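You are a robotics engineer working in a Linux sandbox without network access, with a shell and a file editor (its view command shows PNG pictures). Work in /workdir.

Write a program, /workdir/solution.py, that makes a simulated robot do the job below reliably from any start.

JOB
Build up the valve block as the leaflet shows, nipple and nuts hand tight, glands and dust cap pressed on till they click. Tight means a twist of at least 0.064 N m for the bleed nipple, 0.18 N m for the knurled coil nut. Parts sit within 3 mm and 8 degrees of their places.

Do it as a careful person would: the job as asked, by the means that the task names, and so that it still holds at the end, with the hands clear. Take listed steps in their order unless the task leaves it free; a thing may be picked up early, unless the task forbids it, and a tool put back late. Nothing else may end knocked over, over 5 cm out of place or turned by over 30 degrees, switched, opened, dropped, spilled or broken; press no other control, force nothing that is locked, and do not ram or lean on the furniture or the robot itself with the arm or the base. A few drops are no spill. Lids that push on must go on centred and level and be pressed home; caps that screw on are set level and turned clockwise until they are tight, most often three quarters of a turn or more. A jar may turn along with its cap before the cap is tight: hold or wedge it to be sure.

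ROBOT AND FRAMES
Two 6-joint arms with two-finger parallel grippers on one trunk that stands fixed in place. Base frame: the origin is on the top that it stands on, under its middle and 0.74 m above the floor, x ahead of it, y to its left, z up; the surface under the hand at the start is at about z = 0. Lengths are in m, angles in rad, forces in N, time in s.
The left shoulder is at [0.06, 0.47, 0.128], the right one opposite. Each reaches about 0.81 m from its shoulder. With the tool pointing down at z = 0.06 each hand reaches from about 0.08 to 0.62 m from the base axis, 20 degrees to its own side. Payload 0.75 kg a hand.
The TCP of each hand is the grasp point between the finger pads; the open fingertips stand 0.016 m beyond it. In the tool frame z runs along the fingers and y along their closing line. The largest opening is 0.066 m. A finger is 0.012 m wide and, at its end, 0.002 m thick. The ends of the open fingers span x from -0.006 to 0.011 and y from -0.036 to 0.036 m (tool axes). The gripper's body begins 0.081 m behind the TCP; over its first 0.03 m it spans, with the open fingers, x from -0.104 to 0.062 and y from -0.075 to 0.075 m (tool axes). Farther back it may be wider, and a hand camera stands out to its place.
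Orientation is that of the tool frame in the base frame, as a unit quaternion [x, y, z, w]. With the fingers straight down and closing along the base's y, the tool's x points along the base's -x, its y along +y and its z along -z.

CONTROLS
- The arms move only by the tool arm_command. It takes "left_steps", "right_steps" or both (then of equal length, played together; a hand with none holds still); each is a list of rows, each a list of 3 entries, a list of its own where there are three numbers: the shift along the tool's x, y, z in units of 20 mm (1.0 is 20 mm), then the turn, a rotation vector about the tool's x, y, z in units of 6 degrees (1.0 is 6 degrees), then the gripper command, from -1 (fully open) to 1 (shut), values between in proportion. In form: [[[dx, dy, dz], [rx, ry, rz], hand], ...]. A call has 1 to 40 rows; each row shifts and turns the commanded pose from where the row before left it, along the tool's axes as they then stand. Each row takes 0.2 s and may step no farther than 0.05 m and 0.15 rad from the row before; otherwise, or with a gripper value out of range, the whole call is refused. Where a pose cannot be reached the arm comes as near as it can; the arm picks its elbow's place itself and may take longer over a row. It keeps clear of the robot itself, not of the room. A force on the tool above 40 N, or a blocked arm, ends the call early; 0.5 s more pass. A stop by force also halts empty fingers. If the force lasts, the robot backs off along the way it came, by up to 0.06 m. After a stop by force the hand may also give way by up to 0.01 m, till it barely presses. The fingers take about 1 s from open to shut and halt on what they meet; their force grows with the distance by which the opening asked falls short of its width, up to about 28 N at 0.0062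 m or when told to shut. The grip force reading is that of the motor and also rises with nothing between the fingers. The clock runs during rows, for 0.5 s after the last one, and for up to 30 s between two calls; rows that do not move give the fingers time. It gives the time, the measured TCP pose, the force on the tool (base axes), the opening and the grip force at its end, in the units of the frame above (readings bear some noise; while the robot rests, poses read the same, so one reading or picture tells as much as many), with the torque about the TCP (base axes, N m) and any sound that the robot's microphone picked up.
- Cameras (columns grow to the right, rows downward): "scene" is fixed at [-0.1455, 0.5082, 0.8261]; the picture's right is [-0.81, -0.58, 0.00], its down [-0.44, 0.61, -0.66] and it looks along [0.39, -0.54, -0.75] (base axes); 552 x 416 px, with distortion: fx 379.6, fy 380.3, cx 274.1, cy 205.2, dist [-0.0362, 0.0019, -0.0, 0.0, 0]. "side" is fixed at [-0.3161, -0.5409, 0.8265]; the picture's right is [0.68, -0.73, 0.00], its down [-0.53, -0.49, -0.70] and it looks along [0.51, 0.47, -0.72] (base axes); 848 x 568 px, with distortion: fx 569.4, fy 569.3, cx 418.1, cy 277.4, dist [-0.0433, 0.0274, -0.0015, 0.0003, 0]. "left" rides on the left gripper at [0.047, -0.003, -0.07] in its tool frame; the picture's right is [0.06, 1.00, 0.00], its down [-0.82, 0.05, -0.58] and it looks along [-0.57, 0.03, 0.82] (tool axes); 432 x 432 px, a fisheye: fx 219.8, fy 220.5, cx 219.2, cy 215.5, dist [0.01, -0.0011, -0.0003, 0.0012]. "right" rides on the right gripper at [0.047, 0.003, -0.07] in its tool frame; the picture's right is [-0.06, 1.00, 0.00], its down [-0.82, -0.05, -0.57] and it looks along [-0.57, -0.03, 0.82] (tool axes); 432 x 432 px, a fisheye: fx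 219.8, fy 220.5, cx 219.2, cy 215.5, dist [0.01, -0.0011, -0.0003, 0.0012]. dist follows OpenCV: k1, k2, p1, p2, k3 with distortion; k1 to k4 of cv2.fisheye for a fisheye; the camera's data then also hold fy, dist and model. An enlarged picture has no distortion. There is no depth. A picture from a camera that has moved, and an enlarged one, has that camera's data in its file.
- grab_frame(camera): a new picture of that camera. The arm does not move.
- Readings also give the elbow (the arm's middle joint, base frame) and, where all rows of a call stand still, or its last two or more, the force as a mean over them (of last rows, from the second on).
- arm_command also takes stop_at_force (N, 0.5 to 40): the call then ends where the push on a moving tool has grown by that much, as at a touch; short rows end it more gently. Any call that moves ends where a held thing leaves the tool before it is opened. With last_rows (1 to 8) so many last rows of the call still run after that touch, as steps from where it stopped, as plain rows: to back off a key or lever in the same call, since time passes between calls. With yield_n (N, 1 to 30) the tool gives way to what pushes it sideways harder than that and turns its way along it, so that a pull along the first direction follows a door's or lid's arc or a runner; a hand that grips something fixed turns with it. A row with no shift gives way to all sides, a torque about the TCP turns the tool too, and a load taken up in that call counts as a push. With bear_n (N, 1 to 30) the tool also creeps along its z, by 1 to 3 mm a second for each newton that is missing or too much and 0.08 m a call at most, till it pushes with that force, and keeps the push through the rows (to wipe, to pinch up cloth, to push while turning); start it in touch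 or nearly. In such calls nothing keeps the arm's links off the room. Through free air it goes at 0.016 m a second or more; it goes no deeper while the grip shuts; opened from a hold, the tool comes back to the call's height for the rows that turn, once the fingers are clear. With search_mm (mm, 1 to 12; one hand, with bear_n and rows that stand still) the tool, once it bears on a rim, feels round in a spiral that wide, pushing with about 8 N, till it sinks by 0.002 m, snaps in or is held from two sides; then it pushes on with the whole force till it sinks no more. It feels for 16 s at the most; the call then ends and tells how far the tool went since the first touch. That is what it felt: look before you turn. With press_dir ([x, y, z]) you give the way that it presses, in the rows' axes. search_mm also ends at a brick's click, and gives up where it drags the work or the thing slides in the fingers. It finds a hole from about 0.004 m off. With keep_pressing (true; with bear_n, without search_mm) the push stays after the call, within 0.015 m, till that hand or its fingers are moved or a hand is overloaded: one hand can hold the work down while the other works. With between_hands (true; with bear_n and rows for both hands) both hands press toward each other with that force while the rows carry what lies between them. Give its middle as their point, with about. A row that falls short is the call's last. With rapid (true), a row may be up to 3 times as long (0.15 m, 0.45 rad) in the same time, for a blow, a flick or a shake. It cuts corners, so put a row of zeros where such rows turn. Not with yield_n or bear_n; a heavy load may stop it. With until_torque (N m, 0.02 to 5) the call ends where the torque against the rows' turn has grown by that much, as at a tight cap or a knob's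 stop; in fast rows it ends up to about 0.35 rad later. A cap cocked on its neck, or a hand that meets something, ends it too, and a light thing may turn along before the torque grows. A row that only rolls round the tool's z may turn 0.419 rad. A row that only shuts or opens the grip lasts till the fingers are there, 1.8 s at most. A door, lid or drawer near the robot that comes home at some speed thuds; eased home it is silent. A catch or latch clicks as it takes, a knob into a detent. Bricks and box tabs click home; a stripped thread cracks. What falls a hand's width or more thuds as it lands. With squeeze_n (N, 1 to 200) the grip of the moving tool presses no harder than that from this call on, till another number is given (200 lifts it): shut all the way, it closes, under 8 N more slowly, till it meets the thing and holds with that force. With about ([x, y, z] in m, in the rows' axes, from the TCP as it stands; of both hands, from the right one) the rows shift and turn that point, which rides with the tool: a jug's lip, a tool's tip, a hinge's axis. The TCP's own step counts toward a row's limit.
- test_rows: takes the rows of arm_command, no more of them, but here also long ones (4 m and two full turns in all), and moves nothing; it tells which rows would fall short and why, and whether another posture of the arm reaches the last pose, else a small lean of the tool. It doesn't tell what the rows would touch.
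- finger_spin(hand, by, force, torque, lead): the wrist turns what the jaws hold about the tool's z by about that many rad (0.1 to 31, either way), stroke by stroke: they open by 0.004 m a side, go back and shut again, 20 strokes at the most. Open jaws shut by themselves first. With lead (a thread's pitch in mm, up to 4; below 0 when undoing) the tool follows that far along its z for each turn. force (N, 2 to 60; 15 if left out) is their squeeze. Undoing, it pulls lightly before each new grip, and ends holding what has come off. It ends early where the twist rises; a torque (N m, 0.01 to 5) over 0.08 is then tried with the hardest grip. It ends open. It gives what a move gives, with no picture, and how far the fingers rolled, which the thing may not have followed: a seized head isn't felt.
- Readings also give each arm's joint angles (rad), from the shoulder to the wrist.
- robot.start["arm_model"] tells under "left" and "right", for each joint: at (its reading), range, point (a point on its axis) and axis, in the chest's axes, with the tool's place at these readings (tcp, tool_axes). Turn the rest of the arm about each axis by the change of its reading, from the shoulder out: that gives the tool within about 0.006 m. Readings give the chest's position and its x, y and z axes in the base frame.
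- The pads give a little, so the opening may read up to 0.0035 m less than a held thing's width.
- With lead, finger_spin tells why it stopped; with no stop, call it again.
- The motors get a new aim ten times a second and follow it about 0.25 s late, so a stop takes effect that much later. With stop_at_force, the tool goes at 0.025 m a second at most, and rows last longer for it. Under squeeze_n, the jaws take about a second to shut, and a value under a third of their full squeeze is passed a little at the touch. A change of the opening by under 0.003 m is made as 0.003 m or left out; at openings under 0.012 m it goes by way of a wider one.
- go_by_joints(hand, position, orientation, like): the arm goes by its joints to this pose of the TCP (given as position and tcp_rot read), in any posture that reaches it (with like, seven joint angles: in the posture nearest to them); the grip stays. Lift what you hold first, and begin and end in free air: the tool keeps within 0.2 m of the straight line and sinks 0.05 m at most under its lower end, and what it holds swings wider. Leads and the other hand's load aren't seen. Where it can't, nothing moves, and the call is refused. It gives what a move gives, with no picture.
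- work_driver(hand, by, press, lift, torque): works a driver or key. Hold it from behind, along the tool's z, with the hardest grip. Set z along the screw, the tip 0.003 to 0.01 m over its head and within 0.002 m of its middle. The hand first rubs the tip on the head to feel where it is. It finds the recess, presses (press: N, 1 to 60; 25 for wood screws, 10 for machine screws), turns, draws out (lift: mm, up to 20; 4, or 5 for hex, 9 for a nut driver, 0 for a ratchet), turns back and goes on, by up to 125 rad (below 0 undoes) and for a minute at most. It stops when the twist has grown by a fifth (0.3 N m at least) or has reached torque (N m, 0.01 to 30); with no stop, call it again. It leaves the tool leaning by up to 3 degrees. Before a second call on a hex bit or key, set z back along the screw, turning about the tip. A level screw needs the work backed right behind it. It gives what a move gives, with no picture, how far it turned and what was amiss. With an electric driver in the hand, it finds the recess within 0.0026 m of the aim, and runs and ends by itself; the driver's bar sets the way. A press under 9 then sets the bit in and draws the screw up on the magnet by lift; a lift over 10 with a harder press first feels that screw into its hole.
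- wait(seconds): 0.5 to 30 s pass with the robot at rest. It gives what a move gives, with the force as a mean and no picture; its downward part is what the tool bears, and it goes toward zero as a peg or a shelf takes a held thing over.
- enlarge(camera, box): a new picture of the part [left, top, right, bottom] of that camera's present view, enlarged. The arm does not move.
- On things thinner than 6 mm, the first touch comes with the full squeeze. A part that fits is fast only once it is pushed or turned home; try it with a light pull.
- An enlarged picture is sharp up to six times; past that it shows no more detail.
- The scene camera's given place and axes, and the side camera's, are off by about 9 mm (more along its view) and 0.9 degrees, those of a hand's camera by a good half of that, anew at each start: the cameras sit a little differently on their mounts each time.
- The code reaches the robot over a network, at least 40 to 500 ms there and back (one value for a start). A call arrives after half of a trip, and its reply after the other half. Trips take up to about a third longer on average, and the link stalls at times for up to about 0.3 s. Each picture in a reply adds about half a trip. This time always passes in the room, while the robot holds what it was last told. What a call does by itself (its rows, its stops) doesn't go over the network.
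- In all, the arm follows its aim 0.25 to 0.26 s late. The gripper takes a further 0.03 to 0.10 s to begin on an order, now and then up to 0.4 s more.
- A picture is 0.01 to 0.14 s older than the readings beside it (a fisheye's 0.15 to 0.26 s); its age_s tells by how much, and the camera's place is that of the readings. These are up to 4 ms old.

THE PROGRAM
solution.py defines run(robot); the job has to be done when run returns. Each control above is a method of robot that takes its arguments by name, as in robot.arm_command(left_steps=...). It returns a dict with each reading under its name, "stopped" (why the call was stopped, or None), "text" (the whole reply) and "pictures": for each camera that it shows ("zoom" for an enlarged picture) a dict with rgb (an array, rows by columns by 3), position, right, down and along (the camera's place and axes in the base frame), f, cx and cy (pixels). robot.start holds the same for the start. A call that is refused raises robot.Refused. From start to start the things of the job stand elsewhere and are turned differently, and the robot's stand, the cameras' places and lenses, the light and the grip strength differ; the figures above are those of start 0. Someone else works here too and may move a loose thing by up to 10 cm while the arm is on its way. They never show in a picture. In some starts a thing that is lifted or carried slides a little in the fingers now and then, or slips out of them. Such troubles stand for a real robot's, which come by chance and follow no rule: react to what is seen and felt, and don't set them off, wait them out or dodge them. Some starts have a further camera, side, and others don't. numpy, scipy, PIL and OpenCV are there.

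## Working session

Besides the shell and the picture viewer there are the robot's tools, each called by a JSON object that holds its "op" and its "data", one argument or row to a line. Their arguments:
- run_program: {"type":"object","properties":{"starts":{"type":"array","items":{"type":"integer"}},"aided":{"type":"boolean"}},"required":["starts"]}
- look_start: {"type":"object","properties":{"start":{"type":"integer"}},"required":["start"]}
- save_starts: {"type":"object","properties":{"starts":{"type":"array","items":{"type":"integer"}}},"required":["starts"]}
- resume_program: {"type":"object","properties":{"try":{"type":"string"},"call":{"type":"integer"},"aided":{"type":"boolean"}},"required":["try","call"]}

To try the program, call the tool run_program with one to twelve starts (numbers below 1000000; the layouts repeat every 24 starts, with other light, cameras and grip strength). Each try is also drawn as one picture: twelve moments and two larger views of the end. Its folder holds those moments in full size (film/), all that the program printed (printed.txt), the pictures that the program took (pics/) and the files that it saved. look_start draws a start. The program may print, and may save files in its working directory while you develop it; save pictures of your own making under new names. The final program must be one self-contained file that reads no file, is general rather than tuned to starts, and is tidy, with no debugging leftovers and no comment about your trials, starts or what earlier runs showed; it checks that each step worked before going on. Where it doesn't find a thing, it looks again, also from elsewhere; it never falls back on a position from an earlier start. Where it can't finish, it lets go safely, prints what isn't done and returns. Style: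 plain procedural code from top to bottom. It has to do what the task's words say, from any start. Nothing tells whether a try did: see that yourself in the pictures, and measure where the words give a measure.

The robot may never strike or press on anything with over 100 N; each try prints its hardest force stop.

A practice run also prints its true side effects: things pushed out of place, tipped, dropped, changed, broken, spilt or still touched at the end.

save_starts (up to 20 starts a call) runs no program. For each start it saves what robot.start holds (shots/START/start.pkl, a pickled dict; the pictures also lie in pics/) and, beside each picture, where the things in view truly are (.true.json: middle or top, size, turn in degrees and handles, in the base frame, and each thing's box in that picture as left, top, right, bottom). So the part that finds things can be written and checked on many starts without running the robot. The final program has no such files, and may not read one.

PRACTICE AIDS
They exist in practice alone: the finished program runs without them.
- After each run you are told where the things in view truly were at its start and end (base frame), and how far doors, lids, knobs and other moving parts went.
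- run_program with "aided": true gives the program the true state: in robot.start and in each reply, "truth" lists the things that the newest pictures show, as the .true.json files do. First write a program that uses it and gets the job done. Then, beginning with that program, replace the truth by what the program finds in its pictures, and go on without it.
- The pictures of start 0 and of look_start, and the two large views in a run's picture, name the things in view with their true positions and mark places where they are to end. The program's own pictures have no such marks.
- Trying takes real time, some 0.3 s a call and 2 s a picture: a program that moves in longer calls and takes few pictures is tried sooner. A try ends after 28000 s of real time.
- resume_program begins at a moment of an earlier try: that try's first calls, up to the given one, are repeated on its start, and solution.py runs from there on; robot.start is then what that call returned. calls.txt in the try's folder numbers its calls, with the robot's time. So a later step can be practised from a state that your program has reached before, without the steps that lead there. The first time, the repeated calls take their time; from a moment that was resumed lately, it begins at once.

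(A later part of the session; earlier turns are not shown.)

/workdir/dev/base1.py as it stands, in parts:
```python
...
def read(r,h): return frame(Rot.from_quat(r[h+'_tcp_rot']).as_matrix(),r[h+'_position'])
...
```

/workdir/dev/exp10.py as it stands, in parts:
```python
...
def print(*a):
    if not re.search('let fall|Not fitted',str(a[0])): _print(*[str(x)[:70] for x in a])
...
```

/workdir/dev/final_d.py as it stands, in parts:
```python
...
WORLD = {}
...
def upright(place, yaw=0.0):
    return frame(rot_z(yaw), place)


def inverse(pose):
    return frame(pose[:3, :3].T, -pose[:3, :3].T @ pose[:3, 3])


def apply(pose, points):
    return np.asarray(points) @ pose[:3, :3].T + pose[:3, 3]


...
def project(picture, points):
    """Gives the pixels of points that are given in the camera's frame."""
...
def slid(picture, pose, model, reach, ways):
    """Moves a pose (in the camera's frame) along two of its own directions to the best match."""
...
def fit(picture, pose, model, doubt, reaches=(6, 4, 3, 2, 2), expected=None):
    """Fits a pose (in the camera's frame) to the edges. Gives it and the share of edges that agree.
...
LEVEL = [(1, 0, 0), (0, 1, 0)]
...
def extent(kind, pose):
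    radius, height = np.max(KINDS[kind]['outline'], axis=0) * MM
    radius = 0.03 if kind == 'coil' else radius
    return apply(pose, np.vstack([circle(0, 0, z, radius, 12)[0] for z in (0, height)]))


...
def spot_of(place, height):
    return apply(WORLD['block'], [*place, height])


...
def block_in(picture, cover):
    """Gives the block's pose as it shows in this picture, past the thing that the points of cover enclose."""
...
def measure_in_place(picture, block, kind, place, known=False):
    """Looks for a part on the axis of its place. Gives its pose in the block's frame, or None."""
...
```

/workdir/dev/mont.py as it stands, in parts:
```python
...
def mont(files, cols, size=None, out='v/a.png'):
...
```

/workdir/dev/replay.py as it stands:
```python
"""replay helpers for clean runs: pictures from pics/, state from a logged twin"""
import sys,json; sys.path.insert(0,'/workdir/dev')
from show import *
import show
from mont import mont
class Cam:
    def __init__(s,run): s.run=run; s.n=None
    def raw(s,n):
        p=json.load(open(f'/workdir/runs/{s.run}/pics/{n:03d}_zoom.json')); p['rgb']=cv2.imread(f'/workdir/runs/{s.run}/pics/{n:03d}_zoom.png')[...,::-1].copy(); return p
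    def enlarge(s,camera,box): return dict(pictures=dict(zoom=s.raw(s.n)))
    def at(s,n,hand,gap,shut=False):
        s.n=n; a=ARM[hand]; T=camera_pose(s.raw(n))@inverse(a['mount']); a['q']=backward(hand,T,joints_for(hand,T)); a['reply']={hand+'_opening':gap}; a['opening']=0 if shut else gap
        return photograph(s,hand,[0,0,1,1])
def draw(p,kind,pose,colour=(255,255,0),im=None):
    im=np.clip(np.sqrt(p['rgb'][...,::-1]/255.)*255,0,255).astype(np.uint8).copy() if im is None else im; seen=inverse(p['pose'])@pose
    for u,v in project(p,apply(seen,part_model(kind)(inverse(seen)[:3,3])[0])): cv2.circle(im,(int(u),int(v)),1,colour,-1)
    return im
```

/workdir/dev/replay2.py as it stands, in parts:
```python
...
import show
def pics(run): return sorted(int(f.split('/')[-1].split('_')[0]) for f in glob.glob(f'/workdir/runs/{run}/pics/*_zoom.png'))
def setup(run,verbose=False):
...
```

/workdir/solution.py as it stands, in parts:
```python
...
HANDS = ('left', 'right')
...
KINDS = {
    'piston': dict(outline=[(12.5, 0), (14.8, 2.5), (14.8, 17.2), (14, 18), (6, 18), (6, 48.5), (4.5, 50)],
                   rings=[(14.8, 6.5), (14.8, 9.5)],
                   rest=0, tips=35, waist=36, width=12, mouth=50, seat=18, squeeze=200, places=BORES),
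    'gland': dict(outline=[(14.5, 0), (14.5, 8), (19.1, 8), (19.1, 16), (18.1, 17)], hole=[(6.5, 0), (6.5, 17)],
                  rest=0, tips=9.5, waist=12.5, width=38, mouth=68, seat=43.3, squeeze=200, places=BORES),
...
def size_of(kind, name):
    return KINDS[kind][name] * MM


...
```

```bash
cd /workdir && sed -n '/^def screwing_pose/,$p' solution.py; ls runs/039_start246/pics | grep png | sort -n | tail -30 | tr '\n' ' '
```

```text
def screwing_pose(hand, kind, centre, roll):
    axes = tool_axes(bearing(hand, centre) + roll)
    return frame(axes, np.r_[centre[:2], THREADS[kind]['tips'] * MM] - axes @ AXLE)


def free_arc(hand, kind, place):
    """Gives the longest range of rolls in which the hand can turn round a threaded part."""
    things, points = standing_things([place]), hand_points(size_of(kind, 'width') + SPARE_TURNING)
    best, first = (0, 0), None
    for roll in np.arange(-2.6, 2.61, 0.1):
        pose = screwing_pose(hand, kind, spot_of(place, 0), roll)
        if reach_left(hand, shifted(pose, [0, 0, 0.02])) < 0 or clearance(apply(pose, points), things, True) < 0.002:
            first = None
            continue
        first = roll if first is None else first
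        best = max(best, (first, roll), key=lambda arc: arc[1] - arc[0])
    return best


def screwing_hand(kind, place):
    def liking(hand):
        low, high = free_arc(hand, kind, place)
        return high - low + (hand == WORLD['busy'])
    return max(HANDS, key=liking)


def tighten(robot, hand, kind, place, seen):
    """Screws a started part down, stroke by stroke, till the wrist feels that it is tight."""
    arm, thread, centre = ARM[hand], THREADS[kind], seen[:3, 3]
    low, high = free_arc(hand, kind, place)
    roll = high - (high + bearing(hand, centre) - yaw_of(seen) - np.pi / 2) % thread['flats']
    come_over(robot, hand, kind, screwing_pose(hand, kind, centre, roll), centre[2] + height_of(kind), AXLE)
    come_down(robot, hand, screwing_pose(hand, kind, centre, roll), AXLE)
    running, hits, most = [0.04], 0, max(WORLD['turned'], thread['turn']) + 16
    for _ in range(60):
        shut_on(robot, hand, kind)
        pose = true_tool(hand)
        while roll > low + 0.01 and hits < 3 and apply(true_tool(hand), AXLE)[2] < apply(pose, AXLE)[2] + 0.0025:
            longest = 0.05 if hits else 0.125 if len(running) < 2 else 2.1
            step = min(roll - low, longest, max(thread['turn'] - WORLD['turned'], 0.125))
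            pose = swing(robot, hand, pose, centre, -step, thread['pitch'])
            roll, WORLD['turned'] = roll - step, WORLD['turned'] + step
            twist = arm['reply'][hand + '_wrist_torque'][2]
            hits = hits + 1 if twist - np.median(running) > thread['twist'] else 0
            if twist < 0.12:
                running.append(twist)
        ease(robot, hand)
        set_fingers(robot, hand, size_of(kind, 'width') + SPARE_TURNING)
        fix_aim(robot, hand)
        if hits >= 3 or WORLD['turned'] > most:
            break
        back = (high - roll) // thread['flats'] * thread['flats']
        pose = shifted(screwing_pose(hand, kind, centre, roll), [0, 0, 0.002])
        creep(robot, hand, joints_for(hand, pose, arm['q']), AXLE, 0.003, 0.003)
        swing(robot, hand, pose, centre, back)
        roll += back
        creep(robot, hand, joints_for(hand, screwing_pose(hand, kind, centre, roll), arm['q']), AXLE, 0.002, 0.002)
    rise(robot, hand, 0.025)
    WORLD['fast'] = hits >= 3


# ---------------------------------------------------------------- checking a place

ON_AXIS = (0.0002, 0.0002, 0.003, 0.002, 0.002, 0.1)


def face_points(kind):
    inner, outer, height = np.array(FACES[kind][:3]) * MM
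    return np.vstack([circle(0, 0, height, inner + share * (outer - inner), 20)[0] for share in (0.35, 0.55, 0.75)])


def tube_is_empty(picture, tube):
    """Tells whether that part of a tube's inner rim shows which a plunger would hide. tube: its pose."""
    points, directions = circle(0, 0, TUBE_TOP, 0.0055, 48)
    seen = inverse(picture['pose']) @ tube
    far = hidden(points, inverse(seen)[:3, 3], posts_of('plunger', (0, 0, size_of('plunger', 'seat')), -0.0006))
    return edge_match(picture, seen, (points[far], directions[far])) >= 0.8 * far.sum()


def measure_in_place(picture, block, kind, place, known=False):
    """Looks for a part on the axis of its place. Gives its pose in the block's frame, or None."""
    lens, seat = inverse(picture['pose']) @ block, size_of(kind, 'seat')
    rim = {'piston': BLOCK_TOP, 'gland': BLOCK_TOP, 'nipple': BLOCK_TOP, 'plunger': TUBE_TOP}.get(kind, 0)

    def match(height):
        pose = lens @ upright([*place, height])
        edges = part_model(kind, rim - height, False)(inverse(pose)[:3, 3])
        colour = share_of(picture, FACES[kind][3], apply(block, face_points(kind) + [*place, height]))
        head_start = 0.15 * (kind not in THREADS and abs(height - seat) < 0.002)
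        return edge_match(picture, pose, edges) / len(edges[0]) * (0.5 + colour) + head_start

    height = seat if known else max(np.arange(seat - 0.003, size_of(kind, 'mouth') + 0.002, 0.0007), key=match)
    seen = lens @ upright([*place, height])
    if kind in ('nipple', 'coil'):
        seen = best_turn(picture, kind, seen, 0.15 * (kind == 'coil'))
    seen, share = fit(picture, seen, part_model(kind, rim - height), ON_AXIS, (5, 3, 2, 2))
    colour = share_of(picture, FACES[kind][3], apply(picture['pose'] @ seen, face_points(kind)))
    if kind == 'plunger':
        there = not tube_is_empty(picture, block @ upright([*place, 0]))
    else:
        there = colour > 0.5 and match(height) > (0.7 if kind == 'coil' else 0.4)
    clear = WORLD['fast'] or share > (0.25 if kind == 'seal' else 0.39)
    return inverse(lens) @ seen if known or there and clear else None


def look_at_place(robot, hand, kind, place, known, yaw=None):
    foot = spot_of(place, size_of(kind, 'seat'))
    height = max(0.213, foot[2] + height_of(kind) + 0.11)
    travel(robot, hand, viewpoint(hand, foot, height, 0.07, yaw), opening=FULLY_OPEN)
    fix_aim(robot, hand)
    cover = extent(kind, upright(foot))
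    picture = picture_of_block(robot, hand, place, cover)
    block = block_in(picture, cover)
    return block, measure_in_place(picture, block, kind, place, known)


def is_square(seen, middle):
    return abs(wrap(yaw_of(seen) - middle)) < np.radians(5)


def inspect(robot, hand, kind, place, known=False):
    """Looks at a place on the block, from a second side too if the part seems to be missing or turned.

    Gives the block's pose and that of the part in it, if there is one.
    """
    make_way(robot, hand)
    block, seen = look_at_place(robot, hand, kind, place, known)
    if seen is None or kind == 'coil' and not is_square(seen, COIL_TURN * (not known)):
        first, tool = seen, true_tool(hand)
        yaw = heading_of(tool) - np.copysign(1.6, roll_of(hand, tool))
        block, seen = look_at_place(robot, hand, kind, place, known, yaw)
        if first is not None and seen is not None and abs(wrap(yaw_of(first) - yaw_of(seen))) < 0.25:
            seen = seen @ upright([0, 0, 0], wrap(yaw_of(first) - yaw_of(seen)) / 2)
    return block, seen


def is_home(kind, seen, slack):
    square = kind != 'coil' or is_square(seen, COIL_TURN)
    fast = WORLD['fast'] or kind not in (*THREADS, *CLICKING)
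    return square and fast and seen[2, 3] < size_of(kind, 'seat') + slack


# ---------------------------------------------------------------- the job

ATTEMPTS = 10


def persist(robot, step, *arguments):
    """Runs a step, and up to twice more if it meets trouble."""
    for _ in range(2):
        try:
            return step(robot, *arguments)
        except Trouble as trouble:
            print('Once more, since %s' % trouble)
    return step(robot, *arguments)


def come_free(robot):
    """Frees the working hand and lifts it. A loose part that it still holds is set down on the table."""
    hand, kind = WORLD['busy'], WORLD['kind']
    ease(robot, hand)
    if holding(hand) and WORLD['held'] is not None:
        rise(robot, hand, 0.03)
        for way in ways_to_set_down(kind, hand, WORLD['held'], free_spots(hand, None), standing_things())[:20]:
            if allowed(robot, hand, way['put']):
                set_down(robot, hand, kind, WORLD['held'], way)
                break
    WORLD['held'] = None
    set_fingers(robot, hand, ARM[hand]['reply'][hand + '_opening'] + SPARE)
    rise(robot, hand, 0.03)


def assemble(robot, kind, place):
    """Fits a part, looks whether it is home and goes on from what is seen till it is."""
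    WORLD.update(kind=kind, fast=False, turned=0.0)
    seen, slack, troubles = None, 0.0035, 0
    for attempt in range(ATTEMPTS):
        try:
            if seen is None:
                troubles = 0
                fetch(robot, kind, place)
            elif kind in THREADS:
                tighten(robot, WORLD['busy'], kind, place, block @ seen)
                slack = 0.005
            else:
                seat_again(robot, kind, place, block @ seen)
                slack = 0.005
        except Trouble as trouble:
            print('%s: %s' % (kind, trouble))
            WORLD['lost'], troubles = true_tool(WORLD['busy'])[:3, 3] * [1, 1, 0], troubles + (seen is not None)
            persist(robot, come_free)
        hand = screwing_hand(kind, place) if kind in THREADS and not WORLD['fast'] else WORLD['busy']
        block, seen = persist(robot, inspect, hand, kind, place)
        if seen is not None and is_home(kind, seen, slack):
            WORLD['fitted'].append((kind, place))
            return
        if seen is None or troubles > 1:
            seen = None
            persist(robot, survey, attempt)
    raise Trouble('the %s could not be fitted' % kind)


def true_up_coil(robot, place):
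    """Looks whether a nut has taken its coil too far round. If so, turns the coil back and tightens the nut anew."""
    for _ in range(3):
        block, seen = persist(robot, inspect, WORLD['busy'], 'coil', place, True)
        if abs(yaw_of(seen)) < np.radians(6.5) and WORLD['fast']:
            return
        try:
            WORLD['fast'], WORLD['turned'] = False, THREADS['nut']['turn']
            if abs(yaw_of(seen)) > np.radians(4):
                seat_again(robot, 'coil', place, block @ seen)
            block, seen = inspect(robot, screwing_hand('nut', place), 'nut', place, True)
            tighten(robot, WORLD['busy'], 'nut', place, block @ seen)
        except Trouble as trouble:
            print('coil: %s' % trouble)
            persist(robot, come_free)
    print('Not sure: a coil may stand turned, or its nut may be loose.')


def build_up(robot):
    for hand in HANDS:
        fix_aim(robot, hand)
    for hand in HANDS:
        persist(robot, calibrate_hand, hand)
    WORLD['lost'] = WORLD['block'][:3, 3]
    for attempt in range(3):
        if any(missing_of(kind) for kind in KINDS):
            persist(robot, survey, attempt)
    for kind in KINDS:
        for place in KINDS[kind]['places']:
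            assemble(robot, kind, place)
            if kind == 'nut':
                true_up_coil(robot, place)


def run(robot):
    learn_arms(robot.start)
    WORLD.clear()
    WORLD.update(parts=[], racks=[], decoys=[], used=[], fitted=[], views=[], leaflet=BEHIND_BLOCK,
                 busy='right', kind=None, held=None, clicked=False)
    try:
        try:
            build_up(robot)
        except Exception as trouble:
            print('Giving up: %s' % trouble)
            persist(robot, come_free)
        persist(robot, park, WORLD['busy'])
    except (Trouble, robot.Refused) as trouble:
        print('The hand could not be taken aside: %s' % trouble)
    undone = [kind for kind in KINDS for place in KINDS[kind]['places'] if (kind, place) not in WORLD['fitted']]
    print('Not fitted: %s.' % ', '.join(undone) if undone else 'All parts are fitted.')
709_zoom.png 710_zoom.png 728_zoom.png 733_zoom.png 737_zoom.png 742_zoom.png 743_zoom.png 759_zoom.png 831_zoom.png 834_zoom.png 840_zoom.png 844_zoom.png 849_zoom.png 850_zoom.png 858_zoom.png 859_zoom.png 866_zoom.png 867_zoom.png 881_zoom.png 957_zoom.png 960_zoom.png 965_zoom.png 971_zoom.png 977_zoom.png 978_zoom.png 989_zoom.png 990_zoom.png 1003_zoom.png 1087_zoom.png 1090_zoom.png 
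```

View /workdir/runs/039_start246/film.png

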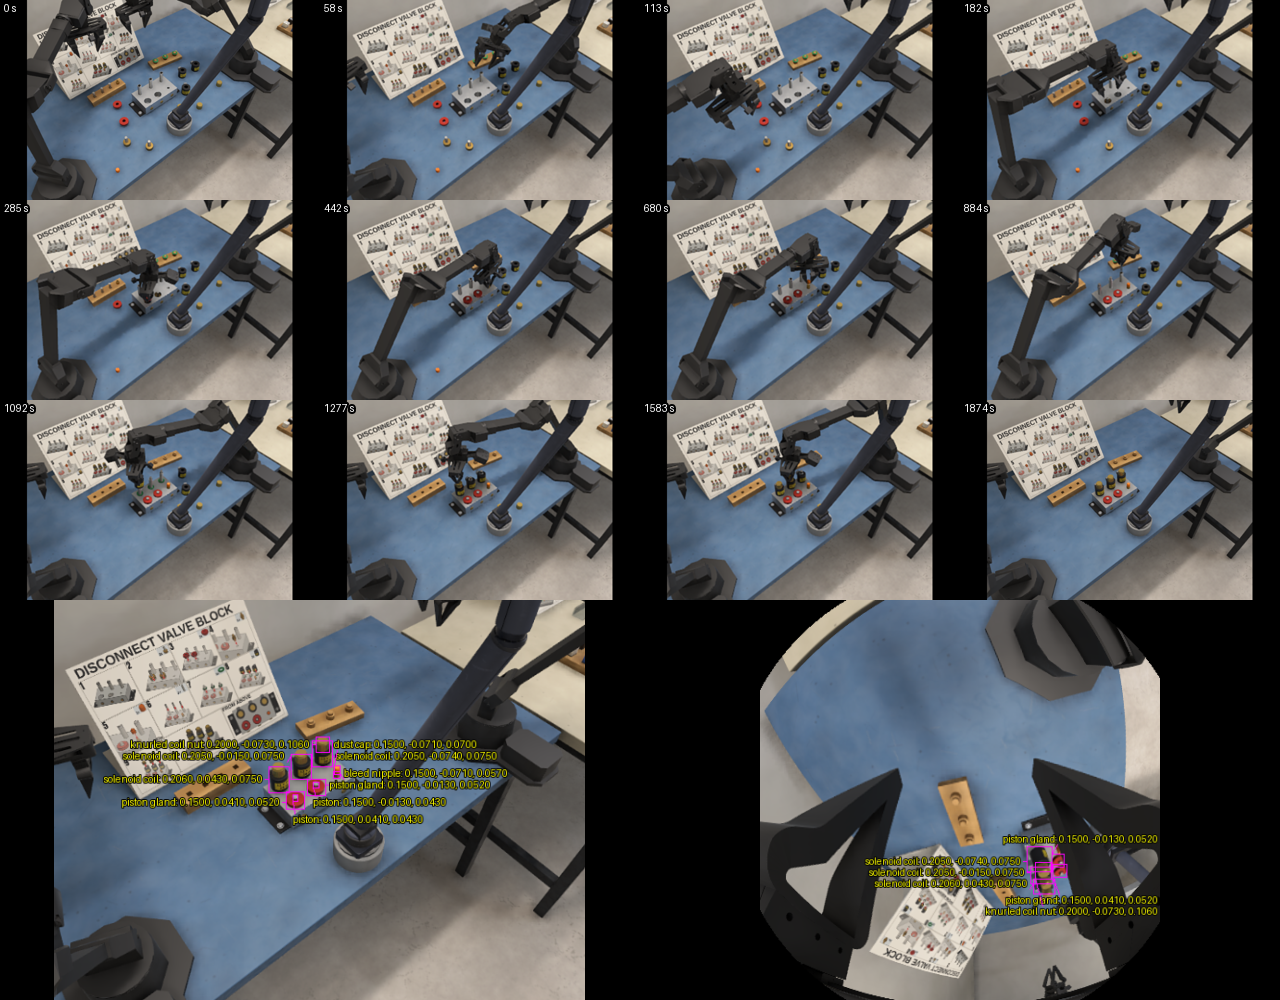

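```bash
cd /workdir && cat > dev/nutcheck.py <<'EOF'
import sys; sys.path.insert(0,'/workdir/dev')
from replay2 import *
run=sys.argv[1]
R=setup(run)
P=pics(run)
calls=open(f'/workdir/runs/{run}/calls.txt').read().splitlines()
print(run,'seat',size_of('nut','seat'),'last pics',P[-3:])
places=KINDS['nut']['places']
n=P[-1]
for n in [int(a) for a in sys.argv[2:]] or P[-2:]:
    p=R.raw(n)
    hand=min(HANDS,key=lambda h: 0 if h=='right' else 1)
    for hand in HANDS:
        line=[c for c in calls if c.strip().startswith(str(n)+' ') or c.strip().startswith(str(n)+'.') or c.strip().startswith(str(n)+':')]
    print(n,line[:1])
EOF
python3 dev/nutcheck.py 039_start246 831 957 1087 1090; sed -n 1,5p runs/039_start246/calls.txt | cut -c1-200; sed -n '/^def picture_of_block/,/^def foot_height/p' solution.py; cat dev/mont.py
```

```text
039_start246 seat 0.095 last pics [1003, 1087, 1090]
831 ['831 1515.2 s arm_command']
957 ['957 1767.0 s arm_command']
1087 []
1090 []
1 0.9 s go_by_joints
2 1.8 s go_by_joints
3 6.2 s arm_command
4 8.3 s arm_command
5 8.6 s enlarge
def picture_of_block(robot, hand, place, more):
    corners = [(place[0] + x, y, BLOCK_TOP) for x in (-0.05, 0.05) for y in (-0.05, 0.05)]
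    return photograph_around(robot, hand, np.vstack([apply(WORLD['block'], corners), more]), 0.02)


def block_in(picture, cover):
    """Gives the block's pose as it shows in this picture, past the thing that the points of cover enclose."""
    picture = dict(picture, fingers=picture['fingers'].copy())
    pixels = project(picture, apply(inverse(picture['pose']), cover))
    cv2.fillConvexPoly(picture['fingers'], cv2.convexHull(pixels.astype(np.int32)), 1)
    expected = inverse(picture['pose']) @ WORLD['block']
    near, far = [fit(picture, guess, block_model, (0.0015, 0.0015, 0.001, 0.004, 0.004, 0.005), (5, 4, 3, 2, 2))
                 for guess in (expected, slid(picture, expected, block_model, 12, LEVEL))]
    seen, share = far if far[1] > near[1] + 0.03 else near
    return picture['pose'] @ seen if share > 0.5 else WORLD['block']


def foot_height(hand, held):
import sys, cv2, numpy as np
def mont(files, cols, size=None, out='v/a.png'):
    ims=[cv2.imread(f) if isinstance(f,str) else f for f in files]
    if size is None: size=ims[0].shape[1]
    h=int(ims[0].shape[0]*size/ims[0].shape[1])
    ims=[cv2.resize(i,(size,h),interpolation=cv2.INTER_AREA) for i in ims]
    for f,i in zip(files,ims):
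        if isinstance(f,str): cv2.putText(i,f.split('/')[-1][:-4],(3,12),0,0.4,(0,255,255),1)
    while len(ims)%cols: ims.append(np.zeros_like(ims[0]))
    cv2.imwrite(out,np.vstack([np.hstack(ims[i:i+cols]) for i in range(0,len(ims),cols)]))
if __name__=='__main__':
    mont(sys.argv[3:],int(sys.argv[1]),int(sys.argv[2]))
```

```bash
cd /workdir && cat > dev/nutcheck.py <<'EOF'
import sys; sys.path.insert(0,'/workdir/dev')
from replay2 import *
run=sys.argv[1]
R=setup(run)
P=pics(run)
places=KINDS['nut']['places']
# a nut's inspection is the first picture after a long stretch of calls with no picture (the screwing)
after=[b for a,b in zip(P,P[1:]) if b-a>45][-8:]
WORLD['fast']=True
out={}; ims={}
for n in after:
    raw=R.raw(n); best=None
    for hand in HANDS:
        try: p=R.at(n,hand,.066)
        except Exception as e: continue
        # the place that lies nearest the middle of the picture
        mid=np.array(p['rgb'].shape[1::-1])/2
        i=int(np.argmin([np.linalg.norm(project(p,apply(inverse(p['pose']),spot_of(q,.08)[None]))[0]-mid) for q in places]))
        cover=extent('nut',upright(spot_of(places[i],size_of('nut','seat'))))
        block=block_in(p,cover)
        if block is WORLD['block']: continue
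        seen=measure_in_place(p,block,'nut',places[i])
        if seen is None: continue
        score=np.linalg.norm(block[:3,3]-WORLD['block'][:3,3])
        if best is None or score<best[0]: best=(score,i,hand,seen[2,3],draw(p,'nut',block@seen))
    if best: out[best[1]]=(n,best[2],round((best[3]-size_of('nut','seat'))*1000,1)); ims[best[1]]=best[4]
print(run,[out.get(i) for i in range(3)])
if len(ims)==3: mont([ims[i] for i in range(3)],3,400,f'v/nuts_{run}.png')
EOF
for r in runs/03[89]_*; do (timeout 400 python3 dev/nutcheck.py $(basename $r) 2>&1 | tail -3) & done; wait
```

```text
039_start250 [(829, 'right', np.float64(0.9)), None, (1056, 'right', np.float64(0.6))]
039_start246 [(831, 'right', np.float64(0.9)), (957, 'right', np.float64(0.2)), None]
038_start261 [None, (1108, 'right', np.float64(-1.4)), (1244, 'left', np.float64(-0.7))]
039_start240 [(830, 'right', np.float64(0.9)), None, None]
039_start243 [(983, 'left', np.float64(0.4)), None, None]
039_start252 [(965, 'left', np.float64(-0.7)), None, None]
038_start23 [(896, 'right', np.float64(0.8)), (1002, 'right', np.float64(0.5)), (1112, 'right', np.float64(-3.4))]
038_start22 [(816, 'right', np.float64(0.8)), (932, 'right', np.float64(0.6)), (1047, 'right', np.float64(0.6))]
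039_start244 [(843, 'right', np.float64(-0.2)), (951, 'right', np.float64(0.7)), (1060, 'right', np.float64(0.4))]
038_start281 [(811, 'left', np.float64(0.1)), None, None]
```

```bash
cd /workdir && cat > dev/nutview.py <<'EOF'
import sys,glob,cv2,numpy as np
sys.path.insert(0,'/workdir/dev')
from mont import mont
runs=sorted(glob.glob('/workdir/runs/03[89]_*'))
for part,rs in enumerate((runs[:5],runs[5:])):
    ims=[]
    for r in rs:
        P=sorted(int(f.split('/')[-1].split('_')[0]) for f in glob.glob(r+'/pics/*_zoom.png'))
        after=[b for a,b in zip(P,P[1:]) if b-a>45][-3:]
        print(r,after,P[-3:])
        for n in after+[P[-1]]:
            im=cv2.imread(f'{r}/pics/{n:03d}_zoom.png'); im=np.clip(np.sqrt(im/255.)*255,0,255).astype(np.uint8)
            s=340/max(im.shape[:2]); im=cv2.resize(im,None,fx=s,fy=s,interpolation=cv2.INTER_AREA)
            c=np.zeros((340,340,3),np.uint8); c[:im.shape[0],:im.shape[1]]=im[:340,:340]
            cv2.putText(c,f'{r.split("start")[1]} #{n}',(3,16),0,.6,(0,255,255),2); ims.append(c)
    mont(ims,4,340,f'v/nutview{part}.png')
EOF
python3 dev/nutview.py
```

```text
/workdir/runs/038_start22 [816, 932, 1047] [970, 1047, 1050]
/workdir/runs/038_start23 [896, 1002, 1112] [1037, 1112, 1115]
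/workdir/runs/038_start261 [957, 1108, 1244] [1147, 1244, 1247]
/workdir/runs/038_start281 [811, 916, 1021] [954, 1021, 1024]
/workdir/runs/039_start240 [830, 935, 1040] [970, 1040, 1043]
/workdir/runs/039_start243 [873, 983, 1099] [1021, 1099, 1102]
/workdir/runs/039_start244 [843, 951, 1060] [989, 1060, 1063]
/workdir/runs/039_start246 [831, 957, 1087] [1003, 1087, 1090]
/workdir/runs/039_start250 [829, 941, 1056] [979, 1056, 1059]
/workdir/runs/039_start252 [965, 1070, 1182] [1107, 1182, 1185]
```

View /workdir/v/nutview0.png

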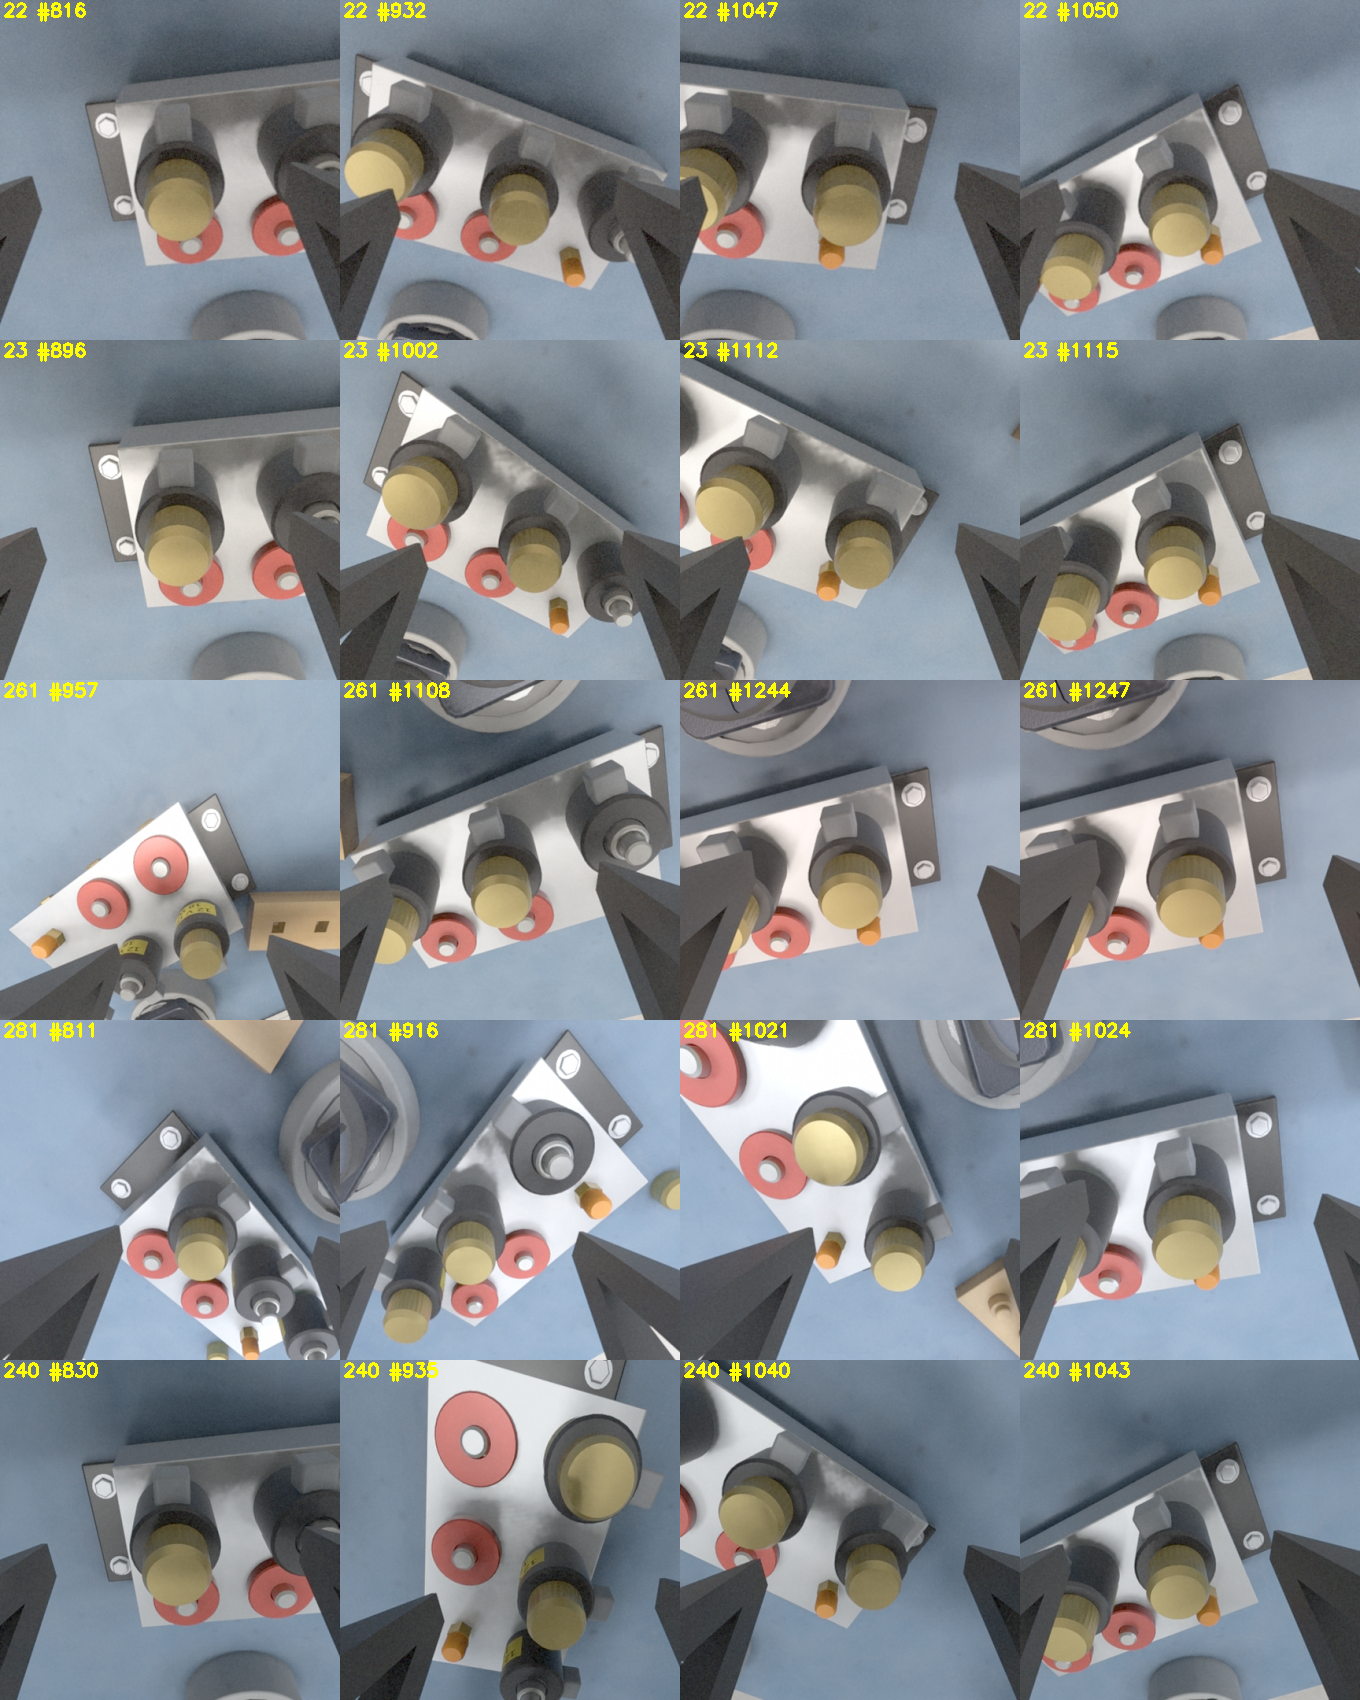

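View /workdir/v/nutview1.png

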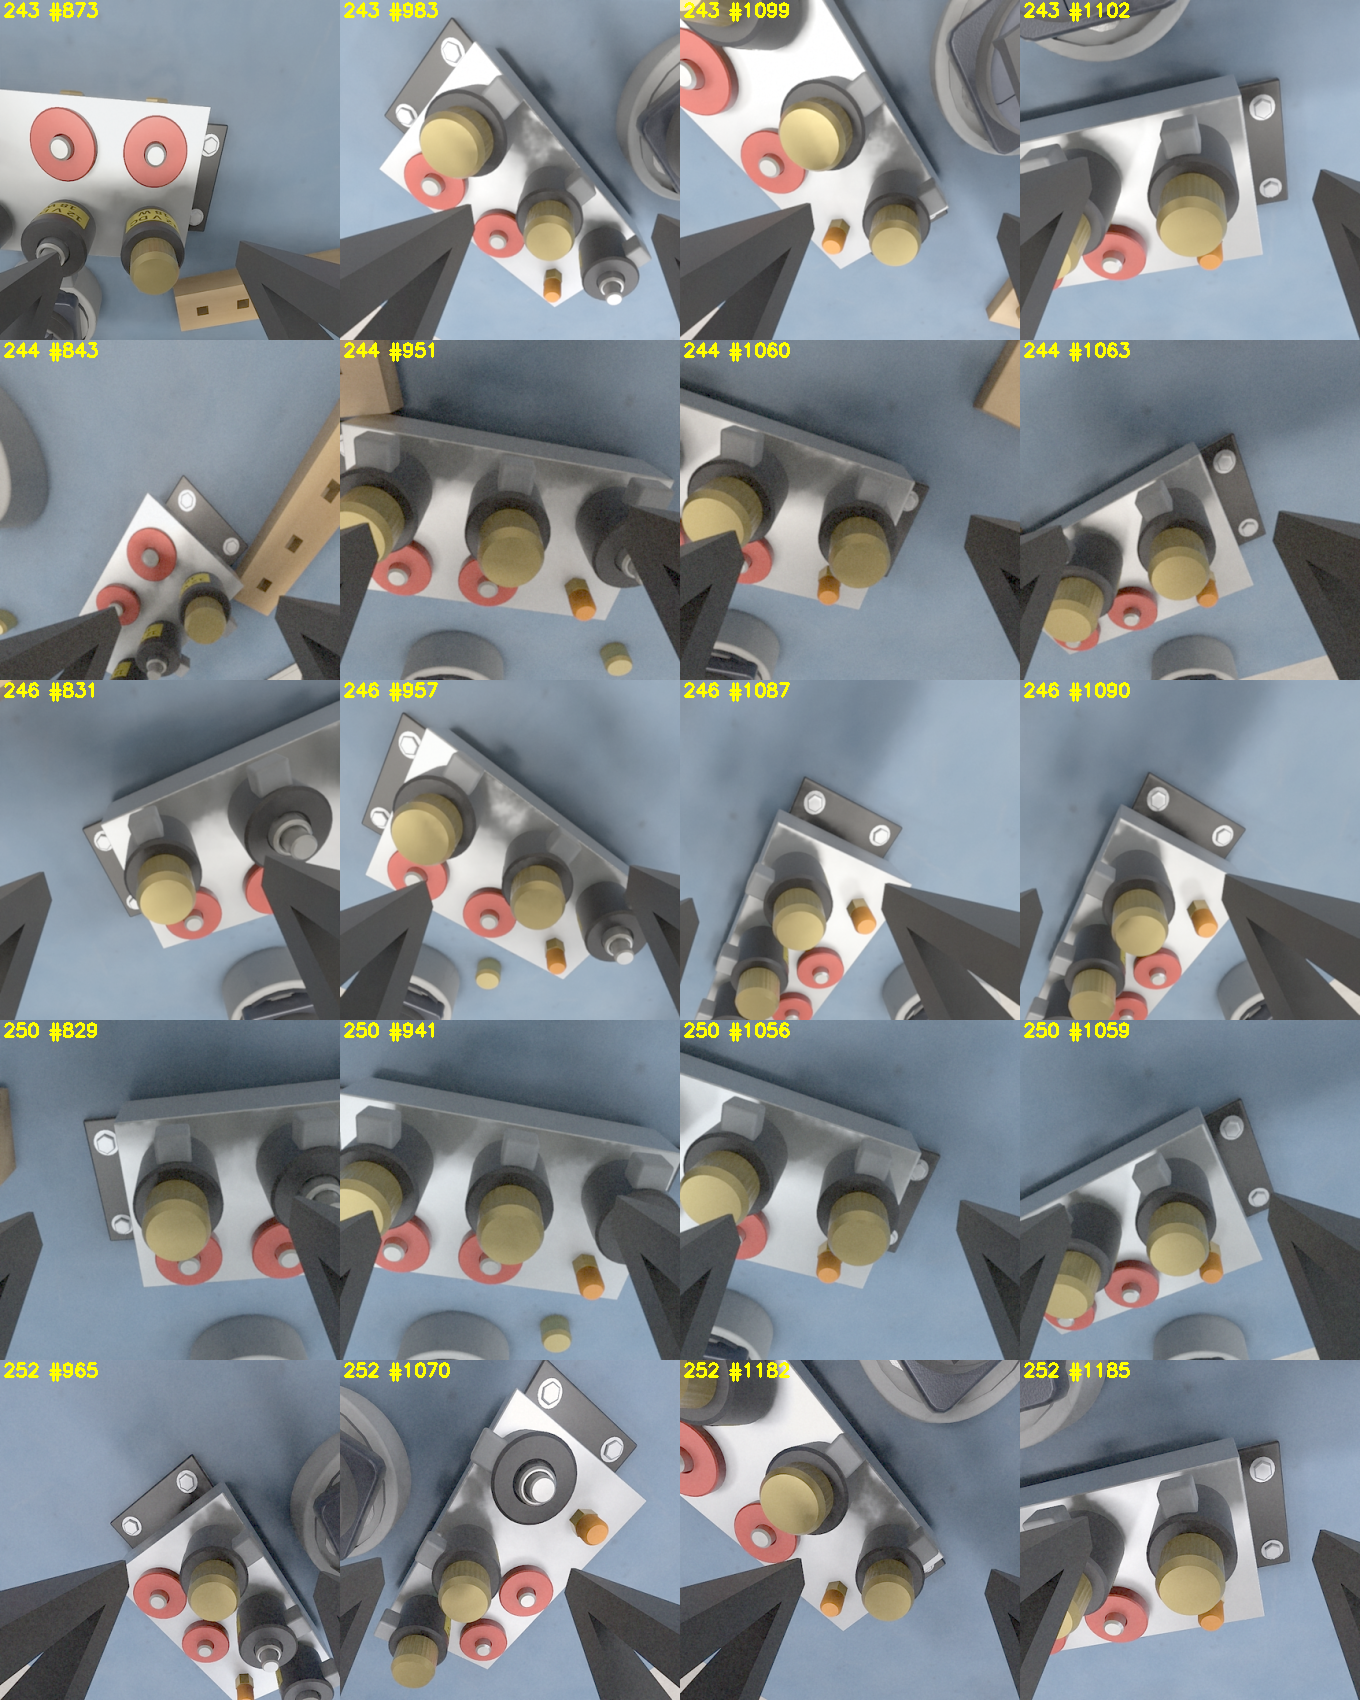

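```bash
cd /workdir && cat > dev/nutcheck.py <<'EOF'
import sys; sys.path.insert(0,'/workdir/dev')
from replay2 import *
run=sys.argv[1]
R=setup(run)
P=pics(run)
places=KINDS['nut']['places']
after=[b for a,b in zip(P,P[1:]) if b-a>45][-3:]
WORLD['fast']=True
out=[]
for place,n in zip(places,after):
    got=[]
    for k in (n,min(q for q in P if q>n)):
        for hand in HANDS:
            try: p=R.at(k,hand,.066)
            except Exception as e: continue
            cover=extent('nut',upright(spot_of(place,size_of('nut','seat'))))
            block=block_in(p,cover)
            if block is WORLD['block']: continue
            seen=measure_in_place(p,block,'nut',place)
            if seen is not None: got.append(f'{k}{hand[0]}:{(seen[2,3]-size_of("nut","seat"))*1000:.1f}')
    out.append(got)
print(run,out)
EOF
for r in runs/03[89]_*; do (timeout 400 python3 dev/nutcheck.py $(basename $r) 2>&1 | tail -3) & done; wait; cmp solution.py dev/final_d.py && echo unchanged
```

```text
039_start243 [[], ['986l:0.8'], ['1102l:0.3']]
038_start261 [[], ['1108r:-1.4'], ['1244l:-0.7', '1247l:-0.0']]
039_start240 [['830r:0.9', '833r:0.9'], [], []]
039_start246 [['831r:0.9', '834r:0.7'], ['957r:0.2', '960r:0.9'], []]
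039_start252 [['965l:-0.7', '968l:-0.1'], [], ['1185l:0.3']]
039_start244 [['843r:-0.2', '847r:-0.0'], ['951r:0.7', '954r:0.9'], ['1060r:0.4']]
039_start250 [['829r:0.9', '832r:1.0'], ['944r:0.9'], ['1056r:0.6']]
038_start23 [['896r:0.8', '899r:0.8'], ['1002r:0.5', '1005r:0.9'], ['1112r:-3.4']]
038_start22 [['816r:0.8', '819r:0.6'], ['932r:0.6', '935r:0.7'], ['1047r:0.6', '1050r:-0.1']]
038_start281 [['811l:0.1', '814l:0.4'], [], ['1024l:0.6']]
unchanged
```

```bash
cd /workdir && cat > dev/nutcheck2.py <<'EOF'
import sys; sys.path.insert(0,'/workdir/dev')
from replay2 import *
run=sys.argv[1]; want=[int(a) for a in sys.argv[2:]]
R=setup(run)
P=pics(run)
places=KINDS['nut']['places']
after=[b for a,b in zip(P,P[1:]) if b-a>45][-3:]
WORLD['fast']=True
for i in want:
    place=places[i]; got=[]
    for k in [q for q in P if q>=after[i]]:
        for hand in HANDS:
            try: p=R.at(k,hand,.066)
            except Exception as e: continue
            top=apply(inverse(p['pose']),spot_of(place,.117)[None]); u,v=project(p,top)[0]; h,w=p['rgb'].shape[:2]
            if not(.08*w<u<.92*w and .08*h<v<.92*h) or p['pose'][2,3]<.2: continue
            expected=inverse(p['pose'])@WORLD['block']
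            cover=np.vstack([extent('nut',upright(spot_of(q,size_of('nut','seat')))) for q in [place]])
            pic=dict(p,fingers=p['fingers'].copy())
            for q in places:
                c=np.vstack([extent('nut',upright(spot_of(q,size_of('nut','seat')))),extent('coil',upright(spot_of(q,size_of('coil','seat'))))])
                cv2.fillConvexPoly(pic['fingers'],cv2.convexHull(project(p,apply(inverse(p['pose']),c)).astype(np.int32)),1)
            s,share=max((fit(pic,g,block_model,(0.0015,0.0015,0.001,0.004,0.004,0.005),(5,4,3,2,2)) for g in (expected,slid(pic,expected,block_model,12,LEVEL))),key=lambda r:r[1])
            if share<.5: continue
            seen=measure_in_place(p,p['pose']@s,'nut',place)
            if seen is not None: got.append(f'{k}{hand[0]}:{(seen[2,3]-size_of("nut","seat"))*1000:.1f}({share:.2f})')
    print(run,'nut',i+1,got)
EOF
for a in "039_start243 0" "038_start261 0" "039_start240 1 2" "039_start246 2" "039_start252 1" "038_start281 1" "038_start23 2"; do (timeout 500 python3 dev/nutcheck2.py $a 2>&1 | tail -3) & done; wait
python3 - <<'EOF'
import cv2,numpy as np
ims=[cv2.imread(f'/workdir/runs/{r}/film.png')[600:,:640] for r in ('038_start23','039_start240')]
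cv2.imwrite('/workdir/v/a.png',np.hstack(ims))
EOF
```

```text
039_start246 nut 3 ['1087r:-0.2(0.59)', '1090r:-0.0(0.64)']
038_start23 nut 3 ['1112r:0.5(0.74)', '1115r:0.5(0.74)']
039_start252 nut 2 ['1070l:0.6(0.59)', '1073l:0.6(0.50)', '1182l:-0.5(0.62)']
039_start243 nut 1 ['983l:0.2(0.61)']
039_start240 nut 2 ['1040r:0.4(0.73)', '1043r:0.6(0.71)']
039_start240 nut 3 ['1040r:0.3(0.73)', '1043r:0.5(0.71)']
038_start261 nut 1 ['996r:-0.9(0.66)', '1108r:-0.2(0.74)', '1111r:-0.2(0.76)']
038_start281 nut 2 ['916l:4.2(0.66)', '1021l:0.7(0.51)']
```

View /workdir/v/a.png

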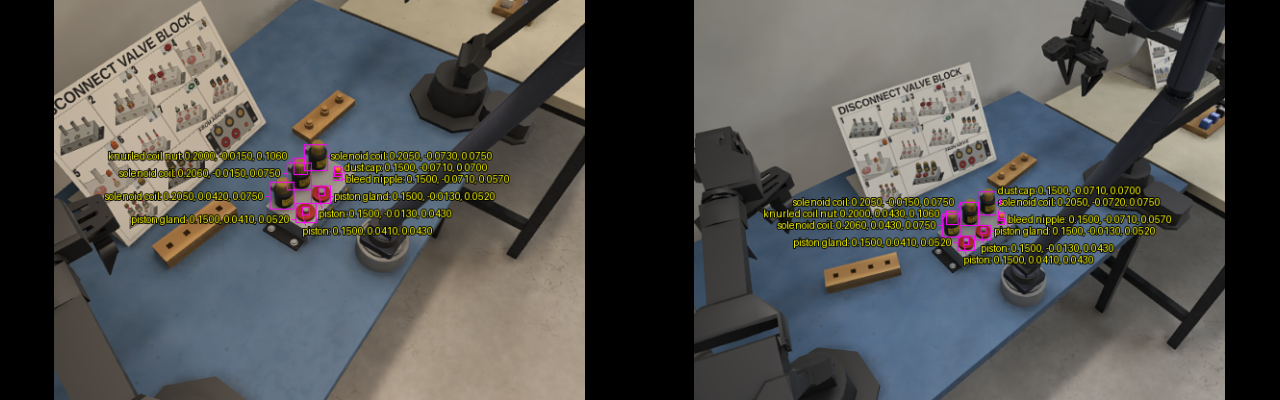

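```bash
cd /workdir && python3 - <<'EOF'
import sys; sys.path.insert(0,'/workdir/dev')
from replay2 import *
run='038_start281'; R=setup(run); places=KINDS['nut']['places']; ims=[]
for k in (916,919,1021):
    p=R.at(k,'left',.066); pic=dict(p,fingers=p['fingers'].copy()); expected=inverse(p['pose'])@WORLD['block']
    for q in places:
        c=np.vstack([extent('nut',upright(spot_of(q,size_of('nut','seat')))),extent('coil',upright(spot_of(q,size_of('coil','seat'))))])
        cv2.fillConvexPoly(pic['fingers'],cv2.convexHull(project(p,apply(inverse(p['pose']),c)).astype(np.int32)),1)
    s,share=max((fit(pic,g,block_model,(0.0015,0.0015,0.001,0.004,0.004,0.005),(5,4,3,2,2)) for g in (expected,slid(pic,expected,block_model,12,LEVEL))),key=lambda r:r[1])
    block=p['pose']@s
    for dz in (0,.0042):
        pose=block@upright([*places[1],size_of('nut','seat')+dz]); im=draw(p,'nut',pose,(255,0,0) if dz==0 else (0,0,255))
        u,v=project(p,apply(inverse(p['pose'])@pose,np.array([[0,0,.005-dz]])))[0].astype(int); r=int(.13*im.shape[1])
        c=cv2.resize(cv2.copyMakeBorder(im,r,r,r,r,0)[v:v+2*r,u:u+2*r],(420,420),interpolation=cv2.INTER_CUBIC)
        cv2.putText(c,f'#{k} drawn at +{dz*1000:.1f} mm',(4,18),0,.6,(0,255,255),2); ims.append(c)
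top=np.vstack([np.hstack(ims[0::2]),np.hstack(ims[1::2])])
film=cv2.imread(f'runs/{run}/film.png')[600:,:1260]
cv2.imwrite('v/a.png',np.vstack([top,film]))
EOF
```

```text
(no output)
```

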